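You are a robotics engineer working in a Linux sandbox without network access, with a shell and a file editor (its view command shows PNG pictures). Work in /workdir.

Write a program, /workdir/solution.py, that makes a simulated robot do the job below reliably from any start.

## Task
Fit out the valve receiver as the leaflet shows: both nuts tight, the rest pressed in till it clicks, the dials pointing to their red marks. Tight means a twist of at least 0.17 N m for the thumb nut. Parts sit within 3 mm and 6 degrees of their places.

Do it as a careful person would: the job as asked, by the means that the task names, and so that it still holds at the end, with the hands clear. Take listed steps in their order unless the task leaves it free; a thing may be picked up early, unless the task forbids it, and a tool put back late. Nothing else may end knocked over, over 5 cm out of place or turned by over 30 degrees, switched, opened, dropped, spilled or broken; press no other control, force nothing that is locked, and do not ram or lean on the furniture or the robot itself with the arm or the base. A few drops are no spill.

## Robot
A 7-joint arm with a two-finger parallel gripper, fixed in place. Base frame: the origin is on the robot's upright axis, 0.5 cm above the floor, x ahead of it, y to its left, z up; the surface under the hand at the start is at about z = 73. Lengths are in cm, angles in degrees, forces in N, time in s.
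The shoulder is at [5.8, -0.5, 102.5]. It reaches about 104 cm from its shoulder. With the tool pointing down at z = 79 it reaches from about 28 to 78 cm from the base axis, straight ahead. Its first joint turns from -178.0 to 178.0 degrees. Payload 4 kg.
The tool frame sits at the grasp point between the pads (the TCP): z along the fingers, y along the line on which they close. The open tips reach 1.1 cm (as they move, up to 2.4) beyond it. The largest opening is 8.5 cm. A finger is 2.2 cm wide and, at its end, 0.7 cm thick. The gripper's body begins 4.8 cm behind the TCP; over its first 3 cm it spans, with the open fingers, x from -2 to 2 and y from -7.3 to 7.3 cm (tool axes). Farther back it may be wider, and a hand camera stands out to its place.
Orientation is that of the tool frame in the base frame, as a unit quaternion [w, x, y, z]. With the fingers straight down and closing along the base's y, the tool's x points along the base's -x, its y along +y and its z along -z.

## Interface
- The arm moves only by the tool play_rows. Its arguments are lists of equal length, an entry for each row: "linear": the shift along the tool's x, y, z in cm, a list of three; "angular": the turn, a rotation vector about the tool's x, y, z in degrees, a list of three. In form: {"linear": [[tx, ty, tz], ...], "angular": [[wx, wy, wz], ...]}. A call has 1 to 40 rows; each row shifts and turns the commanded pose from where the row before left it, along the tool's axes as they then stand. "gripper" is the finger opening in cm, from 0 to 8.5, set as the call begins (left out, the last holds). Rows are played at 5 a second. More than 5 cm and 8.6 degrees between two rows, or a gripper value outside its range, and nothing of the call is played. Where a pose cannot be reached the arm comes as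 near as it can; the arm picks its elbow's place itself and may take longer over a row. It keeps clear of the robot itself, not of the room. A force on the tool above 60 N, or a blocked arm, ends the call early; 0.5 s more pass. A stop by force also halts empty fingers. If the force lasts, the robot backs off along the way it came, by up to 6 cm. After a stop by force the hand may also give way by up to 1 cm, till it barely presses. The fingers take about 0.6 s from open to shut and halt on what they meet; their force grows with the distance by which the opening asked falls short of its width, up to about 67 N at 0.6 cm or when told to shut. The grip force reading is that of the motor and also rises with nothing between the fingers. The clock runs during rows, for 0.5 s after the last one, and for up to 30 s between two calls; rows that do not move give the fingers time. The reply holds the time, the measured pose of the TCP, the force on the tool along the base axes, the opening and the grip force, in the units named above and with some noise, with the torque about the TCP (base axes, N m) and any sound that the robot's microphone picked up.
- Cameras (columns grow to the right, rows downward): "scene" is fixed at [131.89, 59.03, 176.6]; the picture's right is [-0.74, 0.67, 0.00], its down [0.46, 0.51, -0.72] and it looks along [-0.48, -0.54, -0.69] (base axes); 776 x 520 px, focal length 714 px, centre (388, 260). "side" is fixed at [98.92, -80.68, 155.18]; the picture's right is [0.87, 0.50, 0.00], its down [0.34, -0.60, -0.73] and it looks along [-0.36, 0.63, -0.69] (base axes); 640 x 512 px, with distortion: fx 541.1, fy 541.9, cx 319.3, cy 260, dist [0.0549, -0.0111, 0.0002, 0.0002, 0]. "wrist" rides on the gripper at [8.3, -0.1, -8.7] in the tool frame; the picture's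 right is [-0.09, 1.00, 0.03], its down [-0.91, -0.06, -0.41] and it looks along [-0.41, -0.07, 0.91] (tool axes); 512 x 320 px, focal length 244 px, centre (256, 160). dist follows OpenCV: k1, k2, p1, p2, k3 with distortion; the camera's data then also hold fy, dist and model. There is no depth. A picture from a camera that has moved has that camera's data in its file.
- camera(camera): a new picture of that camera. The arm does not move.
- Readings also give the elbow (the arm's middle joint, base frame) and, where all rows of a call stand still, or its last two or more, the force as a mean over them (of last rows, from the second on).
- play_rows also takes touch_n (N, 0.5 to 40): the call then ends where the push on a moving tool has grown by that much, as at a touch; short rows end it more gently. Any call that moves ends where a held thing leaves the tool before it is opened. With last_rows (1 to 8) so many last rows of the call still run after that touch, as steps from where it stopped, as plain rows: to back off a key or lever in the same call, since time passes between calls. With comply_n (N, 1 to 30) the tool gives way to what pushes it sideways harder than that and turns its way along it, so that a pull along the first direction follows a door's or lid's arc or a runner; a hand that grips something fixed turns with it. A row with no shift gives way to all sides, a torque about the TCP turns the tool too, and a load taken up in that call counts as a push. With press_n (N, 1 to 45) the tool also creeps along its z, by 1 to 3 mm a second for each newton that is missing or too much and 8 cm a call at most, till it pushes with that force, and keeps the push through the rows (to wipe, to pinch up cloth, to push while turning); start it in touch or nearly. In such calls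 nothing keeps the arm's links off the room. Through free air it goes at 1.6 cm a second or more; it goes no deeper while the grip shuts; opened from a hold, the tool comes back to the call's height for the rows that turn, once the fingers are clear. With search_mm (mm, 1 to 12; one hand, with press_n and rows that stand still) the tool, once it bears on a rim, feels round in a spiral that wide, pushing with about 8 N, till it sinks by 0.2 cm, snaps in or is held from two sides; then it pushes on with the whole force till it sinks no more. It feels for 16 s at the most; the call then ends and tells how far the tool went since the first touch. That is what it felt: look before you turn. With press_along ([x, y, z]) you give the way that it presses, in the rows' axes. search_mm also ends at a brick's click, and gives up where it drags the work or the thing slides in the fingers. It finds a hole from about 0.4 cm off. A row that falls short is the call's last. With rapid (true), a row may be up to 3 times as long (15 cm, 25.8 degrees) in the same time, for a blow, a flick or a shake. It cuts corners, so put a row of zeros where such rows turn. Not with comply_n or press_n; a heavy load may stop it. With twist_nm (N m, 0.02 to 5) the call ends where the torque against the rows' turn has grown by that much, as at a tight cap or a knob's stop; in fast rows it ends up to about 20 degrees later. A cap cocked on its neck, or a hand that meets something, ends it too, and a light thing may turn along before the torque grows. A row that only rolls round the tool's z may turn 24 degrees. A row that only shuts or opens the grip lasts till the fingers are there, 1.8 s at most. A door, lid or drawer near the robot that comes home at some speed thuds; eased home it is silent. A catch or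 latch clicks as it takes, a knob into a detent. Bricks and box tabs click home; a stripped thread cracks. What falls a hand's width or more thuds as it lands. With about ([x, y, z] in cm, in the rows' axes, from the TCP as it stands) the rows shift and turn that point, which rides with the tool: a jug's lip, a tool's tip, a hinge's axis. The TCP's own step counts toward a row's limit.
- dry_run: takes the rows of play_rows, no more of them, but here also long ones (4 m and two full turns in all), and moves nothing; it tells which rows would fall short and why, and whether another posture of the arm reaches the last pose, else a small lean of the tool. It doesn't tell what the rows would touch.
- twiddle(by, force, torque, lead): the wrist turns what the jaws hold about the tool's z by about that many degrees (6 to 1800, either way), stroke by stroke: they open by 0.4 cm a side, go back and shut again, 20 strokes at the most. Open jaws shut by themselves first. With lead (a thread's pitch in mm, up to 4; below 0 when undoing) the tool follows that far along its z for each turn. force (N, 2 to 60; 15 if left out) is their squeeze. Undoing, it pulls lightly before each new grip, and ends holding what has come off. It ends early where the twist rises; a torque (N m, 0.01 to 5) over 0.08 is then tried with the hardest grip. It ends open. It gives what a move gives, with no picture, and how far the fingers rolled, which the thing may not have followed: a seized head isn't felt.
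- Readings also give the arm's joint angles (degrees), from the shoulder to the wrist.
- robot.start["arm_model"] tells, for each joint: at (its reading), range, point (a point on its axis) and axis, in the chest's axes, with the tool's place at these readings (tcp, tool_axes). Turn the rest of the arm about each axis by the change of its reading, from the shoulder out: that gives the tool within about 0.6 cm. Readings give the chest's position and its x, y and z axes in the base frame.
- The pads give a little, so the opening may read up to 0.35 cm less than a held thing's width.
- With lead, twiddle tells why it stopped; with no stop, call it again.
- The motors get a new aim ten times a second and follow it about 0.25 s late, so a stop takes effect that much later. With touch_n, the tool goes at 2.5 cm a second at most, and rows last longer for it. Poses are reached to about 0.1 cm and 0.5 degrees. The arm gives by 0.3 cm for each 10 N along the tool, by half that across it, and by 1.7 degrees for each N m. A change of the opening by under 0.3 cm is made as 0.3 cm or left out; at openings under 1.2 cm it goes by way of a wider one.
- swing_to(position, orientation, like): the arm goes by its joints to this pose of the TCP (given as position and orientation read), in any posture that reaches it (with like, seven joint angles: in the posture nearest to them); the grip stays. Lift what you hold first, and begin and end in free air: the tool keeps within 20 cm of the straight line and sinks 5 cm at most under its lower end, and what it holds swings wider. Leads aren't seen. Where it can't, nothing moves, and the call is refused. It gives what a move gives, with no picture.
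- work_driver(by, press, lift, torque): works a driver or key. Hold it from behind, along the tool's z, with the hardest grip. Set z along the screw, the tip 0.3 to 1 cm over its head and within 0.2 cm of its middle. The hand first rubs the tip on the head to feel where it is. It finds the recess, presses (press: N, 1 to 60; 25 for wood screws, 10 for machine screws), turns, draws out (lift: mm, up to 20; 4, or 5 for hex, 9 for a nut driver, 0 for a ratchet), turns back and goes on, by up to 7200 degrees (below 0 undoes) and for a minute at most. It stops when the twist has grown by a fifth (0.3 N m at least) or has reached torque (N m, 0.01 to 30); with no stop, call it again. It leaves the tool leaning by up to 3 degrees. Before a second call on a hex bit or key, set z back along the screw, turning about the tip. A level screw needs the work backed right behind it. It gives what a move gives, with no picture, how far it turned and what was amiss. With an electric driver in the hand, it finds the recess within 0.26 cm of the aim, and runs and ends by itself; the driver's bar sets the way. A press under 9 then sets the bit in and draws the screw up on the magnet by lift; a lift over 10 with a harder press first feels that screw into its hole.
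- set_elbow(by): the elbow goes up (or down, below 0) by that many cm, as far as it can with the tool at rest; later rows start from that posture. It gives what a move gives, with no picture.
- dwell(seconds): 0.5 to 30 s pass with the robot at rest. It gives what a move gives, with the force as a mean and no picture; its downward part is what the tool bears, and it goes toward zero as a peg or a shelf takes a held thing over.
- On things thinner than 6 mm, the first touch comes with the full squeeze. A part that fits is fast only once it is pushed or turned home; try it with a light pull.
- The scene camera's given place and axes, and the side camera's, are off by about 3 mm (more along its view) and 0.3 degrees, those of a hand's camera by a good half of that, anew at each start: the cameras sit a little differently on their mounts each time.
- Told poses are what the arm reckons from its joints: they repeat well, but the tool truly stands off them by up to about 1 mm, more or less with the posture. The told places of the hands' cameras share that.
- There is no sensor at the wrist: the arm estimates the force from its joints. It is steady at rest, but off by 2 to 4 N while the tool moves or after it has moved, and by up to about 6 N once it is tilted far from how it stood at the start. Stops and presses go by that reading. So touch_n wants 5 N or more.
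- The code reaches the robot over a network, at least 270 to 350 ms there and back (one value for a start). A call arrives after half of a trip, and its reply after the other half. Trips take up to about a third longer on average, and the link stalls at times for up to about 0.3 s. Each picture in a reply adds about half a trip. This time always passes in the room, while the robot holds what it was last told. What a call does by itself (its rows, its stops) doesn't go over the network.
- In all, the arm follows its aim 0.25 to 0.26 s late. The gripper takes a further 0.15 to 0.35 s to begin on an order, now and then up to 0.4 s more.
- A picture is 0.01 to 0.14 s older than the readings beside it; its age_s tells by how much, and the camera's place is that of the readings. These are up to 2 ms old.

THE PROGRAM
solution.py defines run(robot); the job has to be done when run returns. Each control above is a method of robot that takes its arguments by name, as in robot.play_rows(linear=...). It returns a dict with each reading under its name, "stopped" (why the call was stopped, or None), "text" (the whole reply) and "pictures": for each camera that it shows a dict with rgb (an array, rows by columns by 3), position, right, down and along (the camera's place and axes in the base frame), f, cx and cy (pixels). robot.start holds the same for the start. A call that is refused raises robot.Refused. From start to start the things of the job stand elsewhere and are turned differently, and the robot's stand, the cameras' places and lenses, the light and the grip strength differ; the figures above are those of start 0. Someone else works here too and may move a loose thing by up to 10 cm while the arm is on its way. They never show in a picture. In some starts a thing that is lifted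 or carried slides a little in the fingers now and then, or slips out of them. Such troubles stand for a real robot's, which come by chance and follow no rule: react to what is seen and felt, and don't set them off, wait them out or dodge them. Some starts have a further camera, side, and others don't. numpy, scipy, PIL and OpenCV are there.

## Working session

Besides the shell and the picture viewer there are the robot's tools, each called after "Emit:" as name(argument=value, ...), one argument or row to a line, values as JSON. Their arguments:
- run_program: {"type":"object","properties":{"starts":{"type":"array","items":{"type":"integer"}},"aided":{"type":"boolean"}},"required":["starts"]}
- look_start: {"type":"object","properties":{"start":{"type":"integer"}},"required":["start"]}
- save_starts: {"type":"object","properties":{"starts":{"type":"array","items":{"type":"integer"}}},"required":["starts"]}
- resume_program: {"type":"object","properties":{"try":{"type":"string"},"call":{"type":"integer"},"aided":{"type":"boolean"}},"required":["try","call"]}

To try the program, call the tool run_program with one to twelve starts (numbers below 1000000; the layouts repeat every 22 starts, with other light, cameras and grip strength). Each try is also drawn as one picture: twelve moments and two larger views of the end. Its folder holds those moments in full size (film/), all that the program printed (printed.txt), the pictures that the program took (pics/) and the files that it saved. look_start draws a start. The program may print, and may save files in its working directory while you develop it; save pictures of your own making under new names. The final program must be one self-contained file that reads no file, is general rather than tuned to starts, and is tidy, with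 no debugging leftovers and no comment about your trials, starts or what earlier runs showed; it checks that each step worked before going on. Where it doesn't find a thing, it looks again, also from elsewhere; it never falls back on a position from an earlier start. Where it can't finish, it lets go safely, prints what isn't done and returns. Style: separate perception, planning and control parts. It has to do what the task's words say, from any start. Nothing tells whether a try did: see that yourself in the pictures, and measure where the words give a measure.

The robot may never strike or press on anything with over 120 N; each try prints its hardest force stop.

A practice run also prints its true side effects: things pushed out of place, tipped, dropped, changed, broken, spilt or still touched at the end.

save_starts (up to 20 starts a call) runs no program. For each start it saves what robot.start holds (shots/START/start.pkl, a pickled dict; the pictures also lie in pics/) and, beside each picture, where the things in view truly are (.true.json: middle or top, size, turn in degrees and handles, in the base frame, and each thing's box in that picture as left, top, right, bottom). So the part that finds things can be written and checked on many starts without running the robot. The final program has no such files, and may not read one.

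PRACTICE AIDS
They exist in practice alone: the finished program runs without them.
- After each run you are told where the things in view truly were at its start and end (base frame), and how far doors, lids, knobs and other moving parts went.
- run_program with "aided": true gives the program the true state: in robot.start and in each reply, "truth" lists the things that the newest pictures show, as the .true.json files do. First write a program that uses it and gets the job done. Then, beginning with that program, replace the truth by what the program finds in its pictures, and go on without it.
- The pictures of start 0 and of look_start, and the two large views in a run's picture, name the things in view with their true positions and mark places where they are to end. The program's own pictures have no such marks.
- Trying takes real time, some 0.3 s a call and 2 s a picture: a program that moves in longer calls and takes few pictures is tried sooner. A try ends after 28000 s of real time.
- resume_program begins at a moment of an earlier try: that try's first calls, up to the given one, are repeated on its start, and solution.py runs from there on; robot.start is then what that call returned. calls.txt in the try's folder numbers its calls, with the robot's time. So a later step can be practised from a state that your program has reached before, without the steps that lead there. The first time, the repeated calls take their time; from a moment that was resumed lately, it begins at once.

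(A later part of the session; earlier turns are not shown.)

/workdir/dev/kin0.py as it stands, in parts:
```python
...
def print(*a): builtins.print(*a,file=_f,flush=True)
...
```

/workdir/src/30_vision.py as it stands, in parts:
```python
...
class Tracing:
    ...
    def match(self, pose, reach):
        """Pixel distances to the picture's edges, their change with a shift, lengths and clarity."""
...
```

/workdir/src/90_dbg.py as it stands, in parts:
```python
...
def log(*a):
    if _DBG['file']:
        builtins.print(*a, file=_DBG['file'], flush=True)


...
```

```bash
cd /workdir && cat src/50_space.py src/58_groping.py src/60_control.py
```

```text
# ======================================================================================
# Planning: the arm's postures and the room that it has
# ======================================================================================

UPPER_ARM, FOREARM, HAND_LENGTH, FULL_STRETCH = 42.07, 31.44, 30.95, 72.8
JOINT_AXES = np.array([Z, Y, -Z, Y, -Z, Y, -Z])
EASY_JOINTS = np.array([[-150, -60, -150, 26, -145, -100, -145], [150, 100, 150, 130, 145, 100, 145]])
UTMOST_JOINTS = np.array([[-170, -90, -170, 12, -171, -114, -171], [170, 120, 170, 141, 171, 114, 171]])


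class Arm:
    """The arm's kinematics, with the elbow kept up."""

    def __init__(self, start):
        self.shoulder = np.array(start["chest position"]) + 6 * X

    def postures(self, tools):
        """The joint angles for each tool pose, for both ways of turning the wrist."""
        wrist = (tools.t - tools.axis * HAND_LENGTH - self.shoulder).reshape(-1, 3)
        bend = np.arccos(np.clip((dot(wrist, wrist) - UPPER_ARM ** 2 - FOREARM ** 2) / (2 * UPPER_ARM * FOREARM), -1, 1))
        pan = np.arctan2(wrist[:, 1], wrist[:, 0])
        stoop = np.arctan2(norm(wrist[:, :2]), wrist[:, 2]) - np.arctan2(np.sin(bend), UPPER_ARM / FOREARM + np.cos(bend))
        M = Rotation.from_euler("ZY", np.c_[pan, stoop + bend]).as_matrix().swapaxes(1, 2) @ (tools.R * [-1, -1, 1])
        joints = np.degrees(np.c_[pan, stoop, 0 * pan, bend, np.arctan2(-M[:, 1, 2], M[:, 0, 2]),
                                  np.arccos(np.clip(M[:, 2, 2], -1, 1)), np.arctan2(-M[:, 2, 1], -M[:, 2, 0])])
        return np.array([joints, wrap(joints * [1, 1, 1, 1, 1, -1, 1] + [0, 0, 0, 0, 180, 0, 180])])

    def chain(self, joints):
        """The elbows, wrists and tool poses for rows of joint angles."""
        turns = [turn(np.outer(angles, axis)) for angles, axis in zip(joints.T, JOINT_AXES)]
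        upper = turns[0] @ turns[1]
        fore = upper @ turns[2] @ turns[3]
        hand = fore @ turns[4] @ turns[5] @ turns[6] * [-1, -1, 1]
        elbows = self.shoulder + UPPER_ARM * upper[..., 2]
        wrists = elbows + FOREARM * fore[..., 2]
        return elbows, wrists, Poses(hand, wrists + HAND_LENGTH * hand[..., 2])

    def spine(self, joints):
        """Points along the middle of the links, for rows of joint angles."""
        elbows, wrists, tools = self.chain(joints)
        knots = [0.7 * self.shoulder + 0.3 * elbows, elbows, wrists, tools.t - 18 * tools.axis]
        return np.concatenate([np.linspace(a, b, 9, axis=1) for a, b in zip(knots, knots[1:])], 1)

    def raised(self, tool, height):
        """A pose straight above another, drawn in as far as the arm's length demands."""
        wrist = tool.t - tool.axis * HAND_LENGTH - self.shoulder
        stretch = max(FULL_STRETCH, norm(wrist))
        excess = max(norm(wrist[:2]) - np.sqrt(max(stretch ** 2 - (wrist[2] + height) ** 2, 0)), 0)
        return tool.shifted(Z * height - unit(wrist * [1, 1, 0]) * excess)


def strain(joints):
    """The cost of postures near the joints' limits or with a straight wrist; infinite past the limits."""
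    excess = np.maximum((joints[..., None, :] - EASY_JOINTS) / (UTMOST_JOINTS - EASY_JOINTS), 0).max(-2)
    cost = (excess ** 2).sum(-1) + np.maximum(1 - np.abs(joints[..., 5]) / 20, 0)
    return np.where(excess.max(-1) > 1, np.inf, cost)


def lattice(blocks, spacing):
    """Points over the outside of a body made of boxes."""
    points = np.vstack([list(product(*(np.linspace(low, high, int(np.ceil((high - low) / spacing)) + 1)
                                       for low, high in block.T))) for block in blocks])
    return points[~((points[:, None] > blocks[:, 0] + 0.01) & (points[:, None] < blocks[:, 1] - 0.01)).all(2).any(1)]


@cache
def hand_points(opening):
    """Points close together on the pads, and farther apart on the rest of the hand."""
    fingers = finger_blocks(opening)
    return lattice(fingers[[0, 1, 4, 5]], 0.56), lattice(np.vstack([fingers[[2, 3, 6, 7]], body_blocks(opening)]), 1.4)


class Relief:
    """A map of the heights of all that stands round a point."""

    def __init__(self, ground, points, centre, half, cell):
        self.corner, self.cell, self.widened = centre[:2] - half, cell, {}
        self.heights = np.float32(ground(level_grid(centre, half, cell)))
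        points = points[(np.abs(points - centre)[:, :2] < half - 1).all(1)]
        np.maximum.at(self.heights, self.cells(points), np.float32(points[:, 2]))

    def cells(self, points):
        return tuple(np.clip((points[..., k] - self.corner[k]) / self.cell + 0.5, 0, len(self.heights) - 1).astype(int)
                     for k in (0, 1))

    def gaps(self, points, margin):
        """For each set of points, how far it could sink if everything were wider by the margin."""
        if margin not in self.widened:
            reach = norm(level_grid((0, 0, 0), int(margin / self.cell), 1)) * self.cell <= margin
            self.widened[margin] = cv2.dilate(self.heights, reach.astype(np.uint8))
        return (points[..., 2] - self.widened[margin][self.cells(points)]).min(-1)


class Room:
    """The free space over the bench, with one part (the one being handled) left out."""

    def __init__(self, arm, bench, but=None):
        self.arm, self.ground, self.points = arm, bench.safe_ground, bench.obstacles(but)
        self.relief = Relief(self.ground, self.points, arm.shoulder, 110, 0.4)
        self.swing_floor = bench.table + (12 if bench.lost else 7)
        self.close_ups = {}

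    def close_up(self, point):
        """A finer relief round a point."""
        key = tuple(np.round(point[:2]))
        if key not in self.close_ups:
            self.close_ups[key] = Relief(self.ground, self.points, point, 13, 0.1)
        return self.close_ups[key]

    def arm_gaps(self, joints):
        return self.relief.gaps(self.arm.spine(joints), 4.0) - 4.6

    def hand_gaps(self, tools, opening, margin, load=np.empty((0, 3))):
        pads, body = hand_points(round(opening, 1))
        return self.relief.gaps(tools(np.vstack([pads[::5], body, load])), margin)

    def swing_is_clear(self, start, end, opening, load):
        joints = np.linspace(start, end, int(np.abs(end - start) @ [3, 3, 2, 2, 1, 1, 0.5] / 4) + 2)
        tools = self.arm.chain(joints)[2]
        arm_gaps = self.arm_gaps(joints)
        return (tools(np.vstack([*hand_points(round(opening)), load]))[..., 2].min() > self.swing_floor
                and self.hand_gaps(tools, opening, 2.1, load).min() > 2.2
                and arm_gaps.min() >= min(2.0, *arm_gaps[[0, -1]]))

    def route(self, tool, joints, goal, wrist_way, opening, load):
        """How to get to a goal: a pose to rise to, and the posture to swing to before coming down; or None."""
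        way = np.abs(self.arm.postures(tool)[:, 0] - joints).sum(1).argmin()
        for rise, fall in sorted(product((0, 3, 6, 9, 13, 18, 26, 36), repeat=2), key=sum):
            above = self.arm.raised(tool, rise)
            start = joints + wrap(self.arm.postures(above) - self.arm.postures(tool))[way, 0]
            end, arrival = (self.arm.postures(self.arm.raised(goal, height))[wrist_way, 0] for height in (fall, 0))
            if np.isfinite(strain(end)) and np.abs(end - arrival).max() < 70 and self.swing_is_clear(start, end, opening, load):
                return above, end
        return None

    def swing_legs(self, start, end):
        """The postures at which to break a swing so that the tool keeps near a straight line in each leg."""
        path = self.arm.chain(np.linspace(start, end, 11))[2].t
        if norm(path - np.linspace(path[0], path[-1], 11)).max() < 14 and path[:, 2].min() > path[[0, -1], 2].min() - 3:
            return [end]
        return self.swing_legs(start, (start + end) / 2) + self.swing_legs((start + end) / 2, end)

    def viewpoint(self, mount, point, distance, joints, opening, others, side):
        """A tool pose and wrist way for looking at a point from near one side, but not as the other views do; or None."""
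        sides = np.array([Z] + [turn(level(a) * tilt) @ Z for tilt in (15, 30, 45, 58) for a in range(0, 360, 30)])
        sides, ups, ranges = map(np.array, zip(*product(sides, map(level, range(0, 360, 30)), (1, 1.2, 1.5, 2))))
        right = unit(np.cross(ups, sides))
        R = np.stack([right, np.cross(right, sides), -sides], 2) @ mount.R.T
        tools = Poses(R, point + sides * ranges[:, None] * distance - R @ mount.t)
        postures = self.arm.postures(tools)
        costs = strain(postures) + np.abs(postures - joints).max(-1) / 120 + 2 * ranges + (8 - 6 * side[2]) * (1 - sides @ side)
        costs += 4 * (self.relief.gaps(point + sides[:, None] * np.arange(2.0, 25)[:, None], 0.6) < 0)
        for view in others:
            costs += 4 * np.maximum(1 - angle_between(sides, view.camera.t - point) / 50, 0)
        for way, index in zip(*np.unravel_index(np.argsort(costs, None)[:np.isfinite(costs).sum()], costs.shape)):
            if self.hand_gaps(tools[[index]], opening, 1.7)[0] > 1.5 and self.arm_gaps(postures[way, [index]])[0] > 1:
                return tools[index], way
        return None


class Groping:
    """Chooses where to try next for holes that a part has missed.

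    A spot is a shift along the camera's line of sight, one across it, and a turn as the way that it moves the pins.
    """
    SPOTS = np.moveaxis(np.mgrid[-20:21, -10:11, -5:6], 0, -1) * 0.025

    def __init__(self, likeliest, spread):
        self.chances = (1 + ((self.SPOTS - likeliest) / spread) ** 2 / 3).prod(-1) ** -2

    def missed(self, spot):
        self.chances *= 1 - 0.97 * np.exp(-(norm(self.SPOTS - spot) / 0.085) ** 6)

    def next_spot(self):
        return self.SPOTS.reshape(-1, 3)[gaussian_filter(self.chances, 1.3).argmax()]


# ======================================================================================
# Control: moving the hand
# ======================================================================================


class Trouble(Exception):
    """A step that did not work."""


def rows_between(start, goal, step, angle):
    """The shifts and turns, in the tool's axes, of rows that lead evenly from one pose to another."""
    spin = turn_vector(start.R.T @ goal.R)
    count = int(max(norm(goal.t - start.t) / step, norm(spin) / angle)) + 1
    return [((goal.t - start.t) / count @ start.R @ R, spin / count)
            for R in turn(np.outer(np.arange(count) / count, spin))]


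STILL = (0 * Z, 0 * Z)


class Hand:
    """The robot's controls, and what it last reported."""

    def __init__(self, robot):
        self.robot, self.arm = robot, Arm(robot.start)
        self.part = self.hold = None
        self.clicked = False
        self.note(robot.start)
        told = self.tool.inverse @ View(self.picture("wrist")).camera
        self.mount = Mount(told, told)

    def note(self, reply):
        """Takes in a reply; returns why the call was stopped, or an empty text."""
        self.tool = Pose(Rotation.from_quat(np.roll(reply["orientation"], -1)).as_matrix(), reply["position"])
        self.joints = np.array(reply["joint angles"])
        self.opening = reply["grip_width"]
        self.force = np.array(reply.get("mean force", reply["contact_force"]))
        self.torque = np.array(reply["torque"])
        self.listen(reply)
        if self.hold:
            part = self.part
            part.pose = self.tool @ self.hold.pose
            if self.opening < 0.5:
                part.last_seen, part.pose = (part.last_seen + part.middle) / 2, None
                self.part = self.hold = None
                raise Trouble("it slipped out of the fingers")
            part.last_seen = part.middle
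        return reply.get("stopped") or ""

    def listen(self, reply):
        self.clicked |= any(sound in str(reply.get("heard")) for sound in ("snap", "click"))

    def picture(self, camera):
        reply = self.robot.camera(camera=camera)
        self.listen(reply)
        return reply["pictures"][camera]

    def look(self):
        return View(self.picture("wrist"), self.mount, self.opening)

    def play(self, rows, **options):
        """Plays rows; returns why they were stopped, or an empty text."""
        options = {name: np.asarray(value).tolist() for name, value in options.items()}
        for begin in range(0, len(rows), 40):
            linear, angular = np.swapaxes(rows[begin:begin + 40], 0, 1).tolist()
            if stopped := self.note(self.robot.play_rows(linear=linear, angular=angular, **options)):
                return stopped
        return ""

    def move(self, goal, step=3.0, angle=8.0, **options):
        """Moves straight to a pose. A stop for a thing that has left the fingers is no reason to stay."""
        for _ in range(3):
            stopped = self.play(rows_between(self.tool, goal, step, angle), **options)
            if "left the tool" not in stopped:
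                break
        return stopped

    def grip(self, opening):
        self.play([STILL] * 2, gripper=np.clip(opening, 0, 8.5))

    def release(self, opening):
        """Opens the fingers and draws them off the part."""
        self.part = self.hold = None
        self.grip(opening)
        self.move(self.tool.shifted(way_out(self.tool) * HOVER), 1.0)

    def orbit(self, centre, angle, step, **options):
        """Turns about the z axis of a pose in the tool frame."""
        count = int(abs(angle) / step - 0.01) + 1
        return self.play([(0 * Z, centre.axis * angle / count)] * count, about=centre.t, **options)

    def twist(self, centre):
        """The torque on the tool about the z axis of a pose in the tool frame."""
        centre = self.tool @ centre
        return centre.axis @ (self.torque + np.cross(self.tool.t - centre.t, self.force) / 100)

    def press(self, seat, forces):
        """Pushes along a seat's axis with one force after the other until there is a click, and eases off again.

        The arm gives under the load, so it is led the other way (a shift and a turn) by as much.
        """
        def bear(force, change):
            row = change.reshape(2, 3) / 3 @ self.tool.R
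            self.play([row] * 3 + [STILL] * 3, press_n=force, press_along=-seat.axis @ self.tool.R, about=foot)

        start, unloaded, foot = self.tool, self.force, self.tool.inverse(seat.t)
        sideways = np.eye(3) - np.outer(seat.axis, seat.axis)
        give, lead = np.r_[0.008 * unit((seat.t - self.arm.shoulder) @ sideways), 0, 0, 0], np.zeros(6)
        for force in forces:
            if self.clicked or seat.inverse(self.tool(foot))[2] < -2:
                break
            if force <= 45:
                bear(force, -give * force - lead)
                lead = -give * force
                shift = self.tool(foot) - seat.t - 0.015 * (self.force - unloaded)
                give = (np.r_[shift @ sideways, turn_vector(self.tool.R @ start.R.T) @ sideways] - lead) / force
                give = np.clip(give, *np.outer([-1, 1], [0.025] * 3 + [0.12] * 3))
            else:
                self.play([(-0.008 * (force - 45) * seat.axis @ self.tool.R, 0 * Z)] * 4 + [STILL] * 3)
            log('pressed', force, seat.inverse(self.tool(foot)), turn_vector(self.tool.R @ start.R.T), self.force - unloaded, 'lead', lead)  #dbg
        if lead.any():
            bear(3, -lead)
        log('CLICK' if self.clicked else 'NO CLICK', seat.inverse(self.tool(foot)), turn_vector(self.tool.R @ start.R.T))  #dbg

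    def swing(self, joints, halvings=3):
        """Goes to a posture by the joints; in shorter legs where the robot finds no way, and at last by rows."""
        goal = self.arm.chain(joints[None])[2][0]
        try:
            stopped = self.note(self.robot.swing_to(
                position=goal.t.tolist(), like=joints.tolist(),
                orientation=np.roll(Rotation.from_matrix(goal.R).as_quat(), 1).tolist()))
        except self.robot.Refused:
            if halvings:
                self.swing((self.joints + joints) / 2, halvings - 1)
                return self.swing(joints, halvings - 1)
            log('!swing by rows')  #dbg
            stopped = self.move(goal)
        if "left the tool" in stopped and halvings:
            self.swing(joints, halvings - 1)
        elif stopped:
            raise Trouble(f"the arm was stopped on its way: {stopped}")

    def travel(self, room, goal, wrist_way):
        """Goes up as far as needed, swings over the goal and comes down to it, feeling its way."""
        load = self.hold.pose(self.part.shape.skin(0.8)[0]) if self.hold else np.empty((0, 3))
        for _ in range(4):
            route = room.route(self.tool, self.joints, goal, wrist_way, self.opening, load)
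            if route and norm(route[0].t - self.tool.t) < 0.5:
                break
            self.move(route[0] if route else self.arm.raised(self.tool, 5))
        else:
            raise Trouble("no clear way for the arm")
        for joints in room.swing_legs(self.joints, route[1]):
            self.swing(joints)
        if norm(goal.t - self.tool.t) > 0.5 and self.move(goal, 1.0, touch_n=12) and norm(goal.t - self.tool.t) > 1:
            self.move(self.arm.raised(self.tool, HOVER))
            raise Trouble("the hand was stopped on its way down")
```

```bash
cd /workdir && cat src/55_transfers.py
```

```text
# ======================================================================================
# Planning: how to hold a part so that it can be both taken and put in its place
# ======================================================================================

# By how much the fingers may open beyond a part's width, with the room wanted round them and the cost.
CLEARANCES = [(0.45, 0.0, 1.5), (0.9, 0.15, 0.5), (1.8, 0.35, 0.0)]
# How far the finger tips reach past the middle of a pinch, and how far to its side the pads stand.
PAD_PLACES = np.array([(1.3, 0), (0.9, 0), *product((0.6, 0.35, 0.1), (0, -0.4, 0.4, -0.75, 0.75)), (-0.15, 0)])
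RELAY_COST = 1.0
HOVER = 3.0


class Grips:
    """Ways to hold a part: tool poses in its frame, and the pinches' middles in the tool frame."""

    def __init__(self, tools, contacts, widths, waisted, costs, period):
        self.tools, self.contacts, self.widths, self.costs = tools, contacts, widths, costs
        self.waisted = waisted    # whether the part is wider elsewhere than between the pads
        self.twins = [Pose(turn(Z * angle)) for angle in range(0, 360, period or 15)]

    @classmethod
    def along(cls, part, lines, down, leans, period):
        """Grips that close along lines (pinch, axis, cost), with the tool leaning about each."""
        columns = []
        depths, sides = PAD_PLACES.T
        for pinch, axis, cost in lines:
            point = pinch.point * part.shape.scale
            offsets = part.shape.cloud - point
            along = offsets @ axis
            near = along[dot(offsets, offsets) - along ** 2 < 1.1]
            width, middle = round(np.ptp(near) + 0.05, 1), (near.min() + near.max()) / 2
            if width > 8.0:
                continue
            wider = offsets[np.abs(along - middle) > width / 2 + 0.04][::3]
            contacts = np.c_[sides, 0 * sides, tip_reach(width) - depths]
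            costs = cost + 0.7 * (1.3 - depths) ** 2 + 0.5 * np.abs(sides)
            for ahead in turn(np.outer(leans, axis)) @ unit(down - axis * (axis @ down)):
                R = np.c_[np.cross(axis, ahead), axis, ahead]
                x, _, z = (wider @ R).T[..., None]
                good = ~((np.abs(x + sides) < 1.1) & (z < depths) & (z > depths - 3.75)).any(0)
                good &= bool(pinch.axes) | (depths + 0.55 * abs(ahead[2]) > 0.3)
                columns.append([np.asarray(column)[good] for column in (
                    [R] * len(good), point + axis * middle - contacts @ R.T, contacts, [width] * len(good),
                    [len(wider) > 0] * len(good), costs)])
        R, t, *others = map(np.concatenate, zip(*columns))
        return cls(Poses(R, t), *others, period)

    @classmethod
    def firm(cls, part, camera):
        """The grips in which a part stays as it is. Those in which it hides its foot from the camera cost more."""
        fan = [level(roll_of(part) + angle) for angle in range(0, part.kind.period or 15, 15)]
        lines = [(pinch, axis, pinch.cost)
                 for pinch in part.kind.pinches if np.isfinite(pinch.cost) for axis in pinch.axes or fan]
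        leans = [0] + [side * a for a in (12, 24, 35, 45, 55, 65, 78, 90, 105, 120, 140, 180) for side in (1, -1)]
        grips = cls.along(part, lines, -Z, leans, part.kind.period)
        eyes = grips.tools(camera[None])[:, 0]
        if part.kind in VALVES:
            grips.costs += 0.6 * np.clip((55 - angle_between(eyes, Z)) / 20, 0, 1)
        if part.kind is HORN:
            grips.costs += 1.5 * part.shape.hides(np.tile(-1.2 * X, (len(eyes), 1)), eyes) * (eyes[:, 2] > 4)
        return grips

    @classmethod
    def makeshift(cls, part):
        """Grips from any side, for getting a part out of an awkward place; it may turn in them."""
        lines = []
        for pinch, angle, tilt in product(part.kind.pinches, range(0, 360, 15), (0, -14, 14, -28, 28)):
            axis = unit(level(angle) + Z * np.tan(np.radians(tilt))) @ part.pose.R
            skew = np.arccos(min(np.abs(np.array(pinch.axes) @ axis).max() if pinch.axes else norm(axis[:2]), 1))
            if skew < 0.3 or part.kind is not HORN:
                lines.append((pinch, axis, 1 + 1.5 * skew + min(pinch.cost, 1.5)))
        return cls.along(part, lines, -part.pose.R[2], (0, -14, 14, -28, 28, -45, 45, -60, 60), 360)

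    @classmethod
    def present(cls, part, hold):
        """The one grip in which a part is being held."""
        return cls(Poses.of([hold.pose.inverse]), hold.contact[None], np.array([round(hold.width, 1)]),
                   np.zeros(1, bool), np.zeros(1), part.kind.period)


def way_out(tool):
    """The way up that slides the pads along themselves."""
    return unit(Z - tool.R[:, 1] * tool.R[2, 1])


def roll_of(part):
    """The heading, in a lying part's own frame, of the level line across it."""
    return heading(np.cross(part.pose.R[2], Z)) if abs(part.pose.axis[2]) < 0.9 else 0


@dataclass
class Stance:
    """Where the hand takes or leaves a part, and how far it may open there."""
    cost: float
    part: Pose = None
    hold: Hold = None
    wrist_way: int = 0
    opening: float = 0.0
    direct: bool = True

    def __bool__(self):
        return bool(np.isfinite(self.cost))

    @property
    def tool(self):
        return self.part @ self.hold.pose.inverse


class Site:
    """A place of a part, and what each of the wanted grips costs there."""

    def __init__(self, room, part, pose, grips, lean_cost, wanted=True):
        self.room, self.pose, self.grips = room, pose, grips
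        self.tools = Poses.of([pose @ twin @ grips.tools for twin in grips.twins])
        self.widths = np.tile(grips.widths, len(grips.twins))
        self.around = room.close_up(pose(part.shape.middle))
        self.itself = Relief(lambda grid: 0 * grid[..., 2], pose(part.shape.cloud), pose(part.shape.middle), 9, 0.1)
        leans, tilts = angle_between(self.tools.axis, -Z), self.tools.R[:, 2, 1]
        possible = np.resize(wanted, len(leans)) & (leans < 92) & (np.abs(tilts) < 0.6)
        self.all_costs = np.where(possible, lean_cost * (leans / 45) ** 2 + 6 * tilts ** 2, np.inf)
        for failed in part.failures:
            self.all_costs += 2 * np.exp(-3 * ((self.tools.R - failed.R) ** 2).sum((1, 2)) - norm(self.tools.t - failed.t) / 2)
        self.ways, self.openings = np.zeros(len(leans), int), np.zeros(len(leans))
        for more_costs in (self.posture_costs, self.pad_costs, self.body_costs):
            chosen = np.flatnonzero(np.isfinite(self.all_costs))
            for width in set(self.widths[chosen]):
                group = chosen[self.widths[chosen] == width]
                for batch in np.array_split(group, len(group) // 500 + 1):
                    self.all_costs[batch] += more_costs(batch, width)
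        self.costs = self.all_costs.reshape(len(grips.twins), -1).min(0)

    def posture_costs(self, batch, _):
        low, high = (self.room.arm.postures(self.tools[batch].shifted(Z * height)) for height in (0, HOVER))
        costs = np.where(np.abs(high - low).max(-1) < 40, np.maximum(strain(low), strain(high)), np.inf)
        self.ways[batch] = costs.argmin(0)
        return np.where(self.room.arm_gaps(low[0]) > 0.5, costs.min(0), np.inf)

    def pad_costs(self, batch, width):
        tools, costs = self.tools[batch], np.full(len(batch), np.inf)
        gaps = self.around.gaps(tools(hand_points(width)[0]), 0.0)
        under = self.itself.gaps(tools(hand_points(round(width + 0.6, 1))[0]), 0.1) < 0
        fitting = np.flatnonzero((gaps > 0.08) & ~(under & self.grips.waisted[batch % len(self.grips.costs)]))
        for extra, margin, cost in CLEARANCES:
            opening = min(round(width + extra, 2), 8.5)
            fitting = fitting[self.around.gaps(tools[fitting](hand_points(opening)[0]), margin) > 0.08]
            costs[fitting], self.openings[batch[fitting]] = cost, opening
        return costs + 2 * np.maximum(0.3 - gaps, 0)

    def body_costs(self, batch, width):
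        points = self.tools[batch](hand_points(min(round(width + 0.9, 1), 8.5))[1])
        gaps = np.minimum(self.room.relief.gaps(points, 0.4), self.itself.gaps(points, 0.1))
        cramped = self.room.relief.gaps(points, 1.0) < 0.7
        self.openings[batch[cramped]] = np.minimum(self.openings[batch[cramped]], width + 0.9)
        return np.where(gaps > 0.2, 0.8 * cramped, np.inf)

    def stance(self, index, cost):
        grips = self.grips
        twin, grip = divmod(index, len(grips.costs))
        hold = Hold(grips.tools[grip].inverse, grips.contacts[grip], grips.widths[grip])
        return Stance(cost, self.pose @ grips.twins[twin], hold, self.ways[index], self.openings[index])

    def best(self, other_costs=0.0):
        """The stance for the grip that costs least, together with what it costs elsewhere."""
        costs = self.grips.costs + self.costs + other_costs
        grip = costs.argmin()
        return self.stance(self.all_costs[grip::len(costs)].argmin() * len(costs) + grip, costs[grip])


class Planner:
    """Plans the way of one part to its seat: straight there, or by a place where it is laid down and taken anew."""

    def __init__(self, arm, camera, bench, part):
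        self.bench, self.part, self.seat = bench, part, bench.seat(part)
        self.room = Room(arm, bench, part)
        self.firm = Grips.firm(part, camera)
        self.lean_cost = 4 if part.kind is NUT else 1
        self.goal = self.site(self.seat, self.firm, self.lean_cost)

    def site(self, pose, grips, lean_cost=0.5, wanted=True):
        return Site(self.room, self.part, pose, grips, lean_cost, wanted)

    def free_spots(self, count):
        """Level places in easy reach with much room round them."""
        bench, shoulder = self.bench, self.room.arm.shoulder
        grid = bench.board(level_grid((0, -6, 0), (42, 18), 1.0)).reshape(-1, 3)
        grid[:, 2] = bench.ground(grid)
        size = self.part.shape.radius + 1
        rings = grid[:, None] + circle(size, 12)
        even = (np.ptp(bench.ground(rings), axis=1) < 0.1) & bench.on_table(grid[:, None] + circle(size + 6, 12)).all(1)
        scores = sum(self.room.relief.gaps(grid[:, None], size + margin) > -height
                     for margin, height in ((0, 0.1), (1.5, 0.1), (3, 1), (5, 2), (8, 4), (12, 8)))
        scores = np.where(even & (self.room.relief.gaps(grid[:, None], size - 0.5) > -0.1), scores, -np.inf)
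        scores = scores - np.abs(norm((grid - shoulder)[:, :2]) - 52) / 5
        return strongest([find for find in zip(scores, grid) if np.isfinite(find[0])], 8, count)

    @cached_property
    def relays(self):
        """Poses in which the part may be laid down, each with the cost of getting it from there to its seat."""
        part, kind = self.part, self.part.kind
        rests = [turn(kind.rests[0]) @ turn(Z * -roll_of(part) * kind.is_round)]
        if kind in (TRANSFORMER, NUT, DIAL):
            rests = [np.eye(3)] + (rests if part.pose.axis[2] < -0.5 else [])
        poses = self.laid_out(rests) + (self.bench.holders(kind) if kind is HORN else [])
        wanted = self.firm.costs + self.goal.costs < self.goal.best().cost + 6
        return sorted(((self.site(pose, self.firm, wanted=wanted).best(self.goal.costs).cost, pose) for pose in poses), key=first)

    def laid_out(self, rests):
        """Poses at free places in which the part is turned as in these rests, with any heading."""
        shape = self.part.shape
        poses = [Pose(R @ rest, spot) @ Pose(t=-shape.middle) for spot in self.free_spots(4) for rest in rests
                 for R in turn(np.outer(range(0, 360, 30), Z))]
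        return [pose.shifted(Z * (pose(shape.middle)[2] - pose(shape.vertices)[:, 2].min())) for pose in poses]

    def by_relay(self, relays, grips, costs_so_far, to_beat):
        """The best site for laying the part down and the cost of going on from there, if it beats a cost."""
        best = None
        for onward, pose in relays:
            if onward + (grips.costs + costs_so_far).min() / 2 + 0.3 >= to_beat:
                break
            site = self.site(pose, grips, wanted=np.isfinite(costs_so_far))
            cost = onward + site.best(costs_so_far).cost / 2
            if cost < to_beat:
                best, to_beat = site, cost
        return best, to_beat

    def taking(self, aside=False):
        """The stance for taking the part, to its seat or only aside."""
        source = self.site(self.part.pose, self.firm)
        best = Stance(np.inf) if aside else source.best(self.goal.costs)
        for makeshift in (False, True):
            if best.cost < 4 + 1.5 * makeshift:
                break
            if makeshift:
                source = self.site(self.part.pose, Grips.makeshift(self.part))
            relay, cost = self.by_relay(self.relays, source.grips, source.costs, best.cost - RELAY_COST)
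            if relay:
                best = source.best(relay.costs)
                best.cost, best.direct = cost + RELAY_COST, False
                best.note = ('makeshift' if makeshift else 'relay')  #dbg
        if not best:
            best = source.best()
            best.direct = False
            best.note = 'anyhow'  #dbg
        return best

    def seating(self, hold):
        """The stance for putting the part into its seat as it is held."""
        return self.site(self.seat, Grips.present(self.part, hold), self.lean_cost).best()

    def laying_down(self, hold, anyhow=False):
        """The stance for laying the part down as it is held: well for taking it again, or just as it hangs."""
        relays = [(0, pose) for pose in self.laid_out([self.part.pose.R])] if anyhow else self.relays
        for drop in (0, 0.3, 0.8, 2) if anyhow else (0, 0.3):
            raised = [(cost, pose.shifted(Z * drop)) for cost, pose in relays]
            if site := self.by_relay(raised, Grips.present(self.part, hold), np.zeros(1), np.inf)[0]:
                return site.best()
        return Stance(np.inf)

    def raking(self):
        """How the shut fingers can push the part to a better place: their pose, the wrist way and the shift; or None."""
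        part, options = self.part, []
        body = part.pose(part.shape.skin(0.3)[0])
        scene = Relief(self.room.ground, np.vstack([self.room.points, part.pose(part.shape.cloud)]), part.middle, 16, 0.1)
        for way, length in product(map(level, range(0, 360, 20)), (1.5, 3, 6, 9)):
            end, path = part.middle + way * length, body + way * np.arange(0.5, length + 0.1, 0.5)[:, None, None]
            if self.room.close_up(part.middle).gaps(path, 0.0).min() > -0.4 and self.bench.on_table(end + way * 6):
                ease = min(self.site(part.pose.shifted(way * length), self.firm).best().cost, 8)
                options.append((ease + max(norm((end - self.room.arm.shoulder)[:2]) - 65, 0) / 2 - length / 10, way * length))
        return next(filter(None, (self.push(body, scene, shift) for _, shift in sorted(options, key=first))), None)

    def push(self, body, scene, shift):
        """The pose and wrist way from which the shut fingers can give the part a shift, and their own shift; or None."""
        room, middle, way, (pads, rest) = self.room, self.part.middle, unit(shift), hand_points(0)
        R = np.array([turn(level(side) * lean) @ turn(Z * roll) @ turn(Y * 180) for lean in (0, 20, 35, 50, 62, 72)
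                      for side in range(0, 360 if lean else 1, 20) for roll in range(0, 360, 30)])
        tips, height = Poses(R, np.zeros((len(R), 3)))(pads), np.ptp(body[:, 2])
        low = tips[..., 2] - tips[..., 2].min(1, keepdims=True) < 0.6 * height
        noses = (tips * low[..., None]).sum(1) / low.sum(1, keepdims=True)
        behind = np.where(low, (tips - noses[:, None]) @ way, 0).max(1) + ((middle - body) @ way).max() + 0.5
        places = middle - noses - np.outer(behind, way)
        places[:, 2] = body[:, 2].min() - tips[..., 2].min(1)
        lifts = np.maximum(0.25 - scene.gaps(tips + places[:, None], 0.1), 0.25)
        start, halfway, end = (Poses(R, places + np.outer(lifts, Z) + (shift + way / 2) * share) for share in (0, 0.5, 1))
        before, after = room.arm.postures(start), room.arm.postures(end)
        clear = (lifts < 0.6 * height) & (room.arm_gaps(before[0]) > 0.5) & (np.abs(after - before).max(-1) < 60)
        for tools in (start, halfway, end):
            clear &= (room.close_up(middle).gaps(tools(pads), 0.0) > 0.1) & (room.relief.gaps(tools(rest), 0.4) > 0.3)
        costs = np.where(clear, np.maximum(strain(before), strain(after)) + 2 * lifts + R[:, 2, 2], np.inf)
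        wrist_way, index = np.unravel_index(costs.argmin(), costs.shape)
        return (start[index], wrist_way, shift + way / 2) if np.isfinite(costs.min()) else None

    def stroke(self):
        """The stance at which the longest easy stroke for turning a seated nut begins, and its angle."""
        site, twins = self.goal, len(self.firm.twins)
        costs = site.all_costs.reshape(twins, -1)
        joints = self.room.arm.postures(site.tools)[site.ways, np.arange(len(site.ways))].reshape(twins, -1, 7)
        smooth = np.abs(joints - np.roll(joints, 1, 0)).max(-1) < 35
        best, worst = (np.inf, 0, 0), costs
        for steps in range(1, 12):
            worst = np.where(np.roll(smooth, steps - 1, 0), np.maximum(worst, np.roll(costs, steps, 0)), np.inf)
            total = worst / 3 + self.firm.costs + 5 * np.abs(self.firm.contacts[:, 0]) + 14 / steps
            best = min(best, (total.min(), total.argmin(), steps))
        cost, index, steps = best
        return site.stance(index, cost), 15 * steps
```

```bash
cd /workdir && cat > tmp/q.py <<'E'
import glob,re,collections,numpy as np
W=collections.defaultdict(list);Q=collections.defaultdict(list)
for f in sorted(glob.glob('runs/009*/log.txt')):
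    k=None
    for l in open(f):
        if l.startswith('== '): k=l[3:].split(' attempt')[0].split()[-1]
        m=re.match(r'width ([\d.]+) for ([\d.]+)',l)
        if m: W[k].append(round(float(m[1])-float(m[2]),2))
        m=re.match(r'hold q (-?[\d.]+)',l)
        if m: Q[k].append(float(m[1]))
for k in W: print(k,len(W[k]),'w',sorted(W[k])[:4],np.median(W[k]).round(2),sorted(W[k])[-3:],'q',np.percentile(Q[k],[0,5,15,50]).round(2))
E
python tmp/q.py; for f in runs/009*/log.txt; do echo -n "$f "; grep 'NUT step' $f | sed -E 's/.*T \[ *[-0-9.]+ +[-0-9.]+ +([-0-9.]+) *\].*yaw ([-0-9.]+)$/\1@\2/' | cut -c1-14 | tr '\n' ' '; echo; done; cat dev/brief.py; cat src/90_dbg.py | sed -n 95,110p
```

```text
transformer 8 w [-0.06, -0.05, -0.03, -0.02] -0.02 [0.03, 0.03, 0.06] q [-0.01  0.48  0.54  0.67]
nut 7 w [-0.09, -0.08, -0.05, -0.05] -0.05 [0.02, 0.08, 0.1] q [0.03 0.08 0.12 0.49]
condenser 24 w [-1.52, -0.71, -0.41, -0.36] -0.03 [0.06, 0.06, 0.07] q [-0.07  0.03  0.08  0.25]
dial 13 w [-0.08, -0.04, -0.04, 0.01] 0.06 [0.1, 0.1, 0.12] q [0.16 0.22 0.26 0.3 ]
light 11 w [-1.6, -1.6, -1.6, -1.52] -0.13 [-0.05, -0.05, -0.03] q [-0.01  0.06  0.12  0.24]
coil 17 w [-0.26, -0.18, -0.14, -0.11] -0.07 [0.0, 0.0, 0.05] q [0.06 0.22 0.24 0.48]
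valve 35 w [-0.17, -0.14, -0.14, -0.14] -0.11 [-0.04, -0.04, -0.04] q [0.19 0.43 0.52 0.65]
horn 9 w [-4.2, -3.93, -3.93, -3.75] -0.27 [0.05, 0.06, 0.11] q [-0.09 -0.05 -0.01  0.16]
runs/009_start1/log.txt 0.16@83.0 0.31@83.0 0.3@83.0 0.31@83.0 0.45@83.0 0.33@83.0 0.39@83.0 0.4@83.0 0.41@83.0 0.61@83.0 
runs/009_start10/log.txt -0.03@93.0 -0.1@93.0 0.04@93.0 -0.18@93.0 -0.13@93.0 -0.04@93.0 -0.01@93.0 -0.07@93.0 -0.04@93.0 -0.18@93.0 
runs/009_start13/log.txt 
runs/009_start14/log.txt 0.19@-131.0 0.32@-131.0 0.28@-131.0 0.27@-131.0 0.23@-131.0 0.28@-131.0 0.23@-131.0 0.28@-131.0 0.41@-131.0 0.45@-131.0 
runs/009_start18/log.txt 0.32@154.0 0.39@154.0 0.17@154.0 0.42@154.0 0.23@154.0 0.44@154.0 0.51@154.0 0.62@154.0 0.7@154.0 0.73@154.0 
runs/009_start2/log.txt -0.16@-14.0 -0.06@-14.0 -0.17@-14.0 -0.16@-14.0 -0.06@-14.0 -0.06@-14.0 -0.11@-14.0 -0.1@-14.0 -0.16@-14.0 -0.08@-14.0 
runs/009_start3/log.txt -0.05@42.0 -0.19@42.0 0.04@42.0 0.01@42.0 0.04@42.0 -0.09@42.0 0.@42.0 -0.07@42.0 0.02@42.0 -0.09@42.0 
runs/009_start8/log.txt 0.21@88.0 0.13@88.0 0.15@88.0 0.22@88.0 0.3@88.0 0.36@88.0 0.54@88.0 0.44@88.0 0.42@88.0 0.4@88.0 
import sys,re
# usage: brief.py RUN_START [kind filter] ; one line per attempt
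run,s=sys.argv[1].split('_'); flt=sys.argv[2] if len(sys.argv)>2 else ''
out=[]
for l in open(f'/workdir/runs/{int(run):03d}_start{s}/log.txt'):
    l=re.sub(r' +',' ',l.rstrip()).replace('[ ','[').replace(' ]',']')
    if l.startswith('=='):
        m=re.match(r'== (.*) attempt (\d+) call (\d+) t (\d+)',l); out.append(f'{m[1]}#{m[2]} c{m[3]} t{m[4]}:')
    elif not out: continue
    elif l.startswith(' .'):
        for k in ('REFUSED','WANTED'):
            if k in l: out[-1]+=' '+k+';'
        m=re.search(r"'heard': '([^']*)'",l)
        if m and m[1]!='snap': out[-1]+=' HEARD '+m[1]+';'
    elif l.startswith('plan'): out[-1]+=' '+' '.join(l.split()[1:5])+';'
    elif l.startswith('seating'): out[-1]+=' '+l.replace('seating','S')+';'
    elif l.startswith('hold'):
        if 'SLID' in l: out[-1]+=' SLID;'
    elif l.startswith('cabinet'):
        v=[float(x) for x in re.findall(r'-?\d+\.\d*',l)]
        if max(map(abs,v[:3]))>0.25 or max(map(abs,v[3:6]))>1 or v[6]<.35: out[-1]+=f' CAB{v[:3]} {v[5]} s{v[6]};'
    elif l.startswith(('touched','searched','eased')): out[-1]+=' '+l[0]+l[l.index('['):l.index(']')+1]+';'
    elif l.startswith(('CLICK','NO CLICK','TROUBLE','!')): out[-1]+=' '+l+';'
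    elif re.match(r'd\d+_inspect',l): out[-1]+=' '+l[:4]+(' q'+l.split()[2] if ' q ' in l else ' lost')+';'
    elif re.match(r'd\d+_done',l):
        m=re.search(r'true-est (.*)',l); out[-1]+=' '+l[:4]+' q'+l.split()[2]+' '+(m[1] if m else '')
for o in out:
    if re.search(flt,o): print(o)
        log(name, 'not found')
        im = np.hstack([overlay(v, []) for v in views])
    else:
        log(name, 'q %.2f' % quality(part.shape, part.pose, views, B.screens(part, part.middle)), truth_of(part))
        im = np.hstack([overlay(v, [(part.shape, part.pose), (B.cabinet_shape, B.cabinet), (B.holder_shape, B.board)], part.middle, part.shape.radius + 2.5) for v in views])
    cv2.imwrite(name + '.jpg', im)
    with open('views.pkl', 'ab') as f:
        pickle.dump(dict(name=name, part=part and B.parts.index(part), state=state(fitter), truth=_DBG['truth'],
                         views=[{**plain(v), 'rgb': cv2.imencode('.jpg', v.rgb, [cv2.IMWRITE_JPEG_QUALITY, 96, cv2.IMWRITE_JPEG_SAMPLING_FACTOR, cv2.IMWRITE_JPEG_SAMPLING_FACTOR_444])[1]} for v in views]), f)


def mark(fitter, part, attempt):
    log(f"== {part.kind.name} attempt {attempt} call {_DBG['calls']} t {_DBG['time']:.0f} cpu {time.process_time():.0f} wall {time.time() - _DBG['t0']:.0f}")
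    with open('states.pkl', 'ab') as f:
        pickle.dump((_DBG['calls'], state(fitter)), f)
```

```bash
cd /workdir && wc -l src/*.py && cat dev/ed.py dev/build.py dev/testplan.py dev/both.sh && grep -n "failures\|roll_of\|viewpoint" -r src dev | grep -v '^src/70'
```

```text
   295 src/10_geometry.py
   232 src/20_models.py
   327 src/30_vision.py
   488 src/40_perception.py
   160 src/50_space.py
   306 src/55_transfers.py
    17 src/58_groping.py
   159 src/60_control.py
    37 src/70_job.py
   109 src/90_dbg.py
    57 src/91_dbg_exp.py
  2187 total
def sub(p,a,b,n=1):
    import glob
    p=glob.glob('/workdir/src/'+str(p)+'*')[0];s=open(p).read();assert a in s,(p,a);open(p,'w').write(s.replace(a,b,n))
def between(p,a,b,new):
    """replace from the start of a up to (not including) b; b None = end of file"""
    import glob
    p=glob.glob('/workdir/src/'+str(p)+'*')[0];s=open(p).read();i=s.index(a);j=len(s) if b is None else s.index(b,i+1);open(p,'w').write(s[:i]+new+s[j:])
"""python dev/build.py [final] [extra files appended]"""
import glob,sys
final='final' in sys.argv
text=''
for f in sorted(glob.glob('/workdir/src/*.py'))+[a for a in sys.argv[1:] if a.endswith('.py')]:
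    if final and 'dbg' in f:continue
    text+=''.join(l for l in open(f) if not(final and '#dbg' in l))
compile(text,'solution.py','exec');open('/workdir/solution.py','w').write(text);print(text.count('\n'),'lines')
from lib import *
arm=Arm({'chest position':[0,0,102.48]})
for s in map(int,sys.argv[1:]):
    B=bench(s);out=[];t=time.time()
    for p in B.parts:
        if p.pose:
            P=p.pose(p.shape.vertices);p.pose=p.pose.shifted(Z*max(0,(B.ground(P)-P[:,2]).max()))
    for p in B.parts:
        goal=B.seat(p)
        if p.pose is None:p.pose=goal;continue
        P=Planner(arm,np.array([8.3,0,-8.7]),B,p);T=P.taking();n=p.kind.name[:5]
        if np.isfinite(T.cost):
            if T.cost>6 or getattr(T,'note','')=='anyhow':out.append(f'{n} {getattr(T,"note","d")[0]}{T.cost:.1f}/{P.goal.best().cost:.1f}')
        else:
            out.append(f'{n.upper()} X[goal {P.goal.best().cost:.1f} relay {P.relays[0][0]:.1f}]')
            for k in range(4):
                t0=time.time();r=P.raking()
                if not r:out.append('NO RAKE');break
                p.pose=p.pose.shifted(r[2]);P=Planner(arm,np.array([8.3,0,-8.7]),B,p);T=P.taking();out.append(f'rake {r[2]} lean {angle_between(r[0].axis,-Z):.0f} -> {T.cost:.1f} ({time.time()-t0:.1f}s)')
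                if T:break
        p.pose=goal;p.seated=True
    print(s,f'{time.time()-t:.0f}s',' '.join(out),flush=True)
python $1 1 2 3 4 5 6 29 8 31 10 11 > /workdir/tmp/o1 2>&1 & python $1 12 22 13 14 15 16 17 18 19 20 > /workdir/tmp/o2 2>&1; wait; cat /workdir/tmp/o1 /workdir/tmp/o2
src/40_perception.py:22:    failures: list = field(default_factory=list)    # tool poses at which handling it went wrong
src/55_transfers.py:53:        fan = [level(roll_of(part) + angle) for angle in range(0, part.kind.period or 15, 15)]
src/55_transfers.py:88:def roll_of(part):
src/55_transfers.py:123:        for failed in part.failures:
src/55_transfers.py:202:        rests = [turn(kind.rests[0]) @ turn(Z * -roll_of(part) * kind.is_round)]
src/50_space.py:145:    def viewpoint(self, mount, point, distance, joints, opening, others, side):
```

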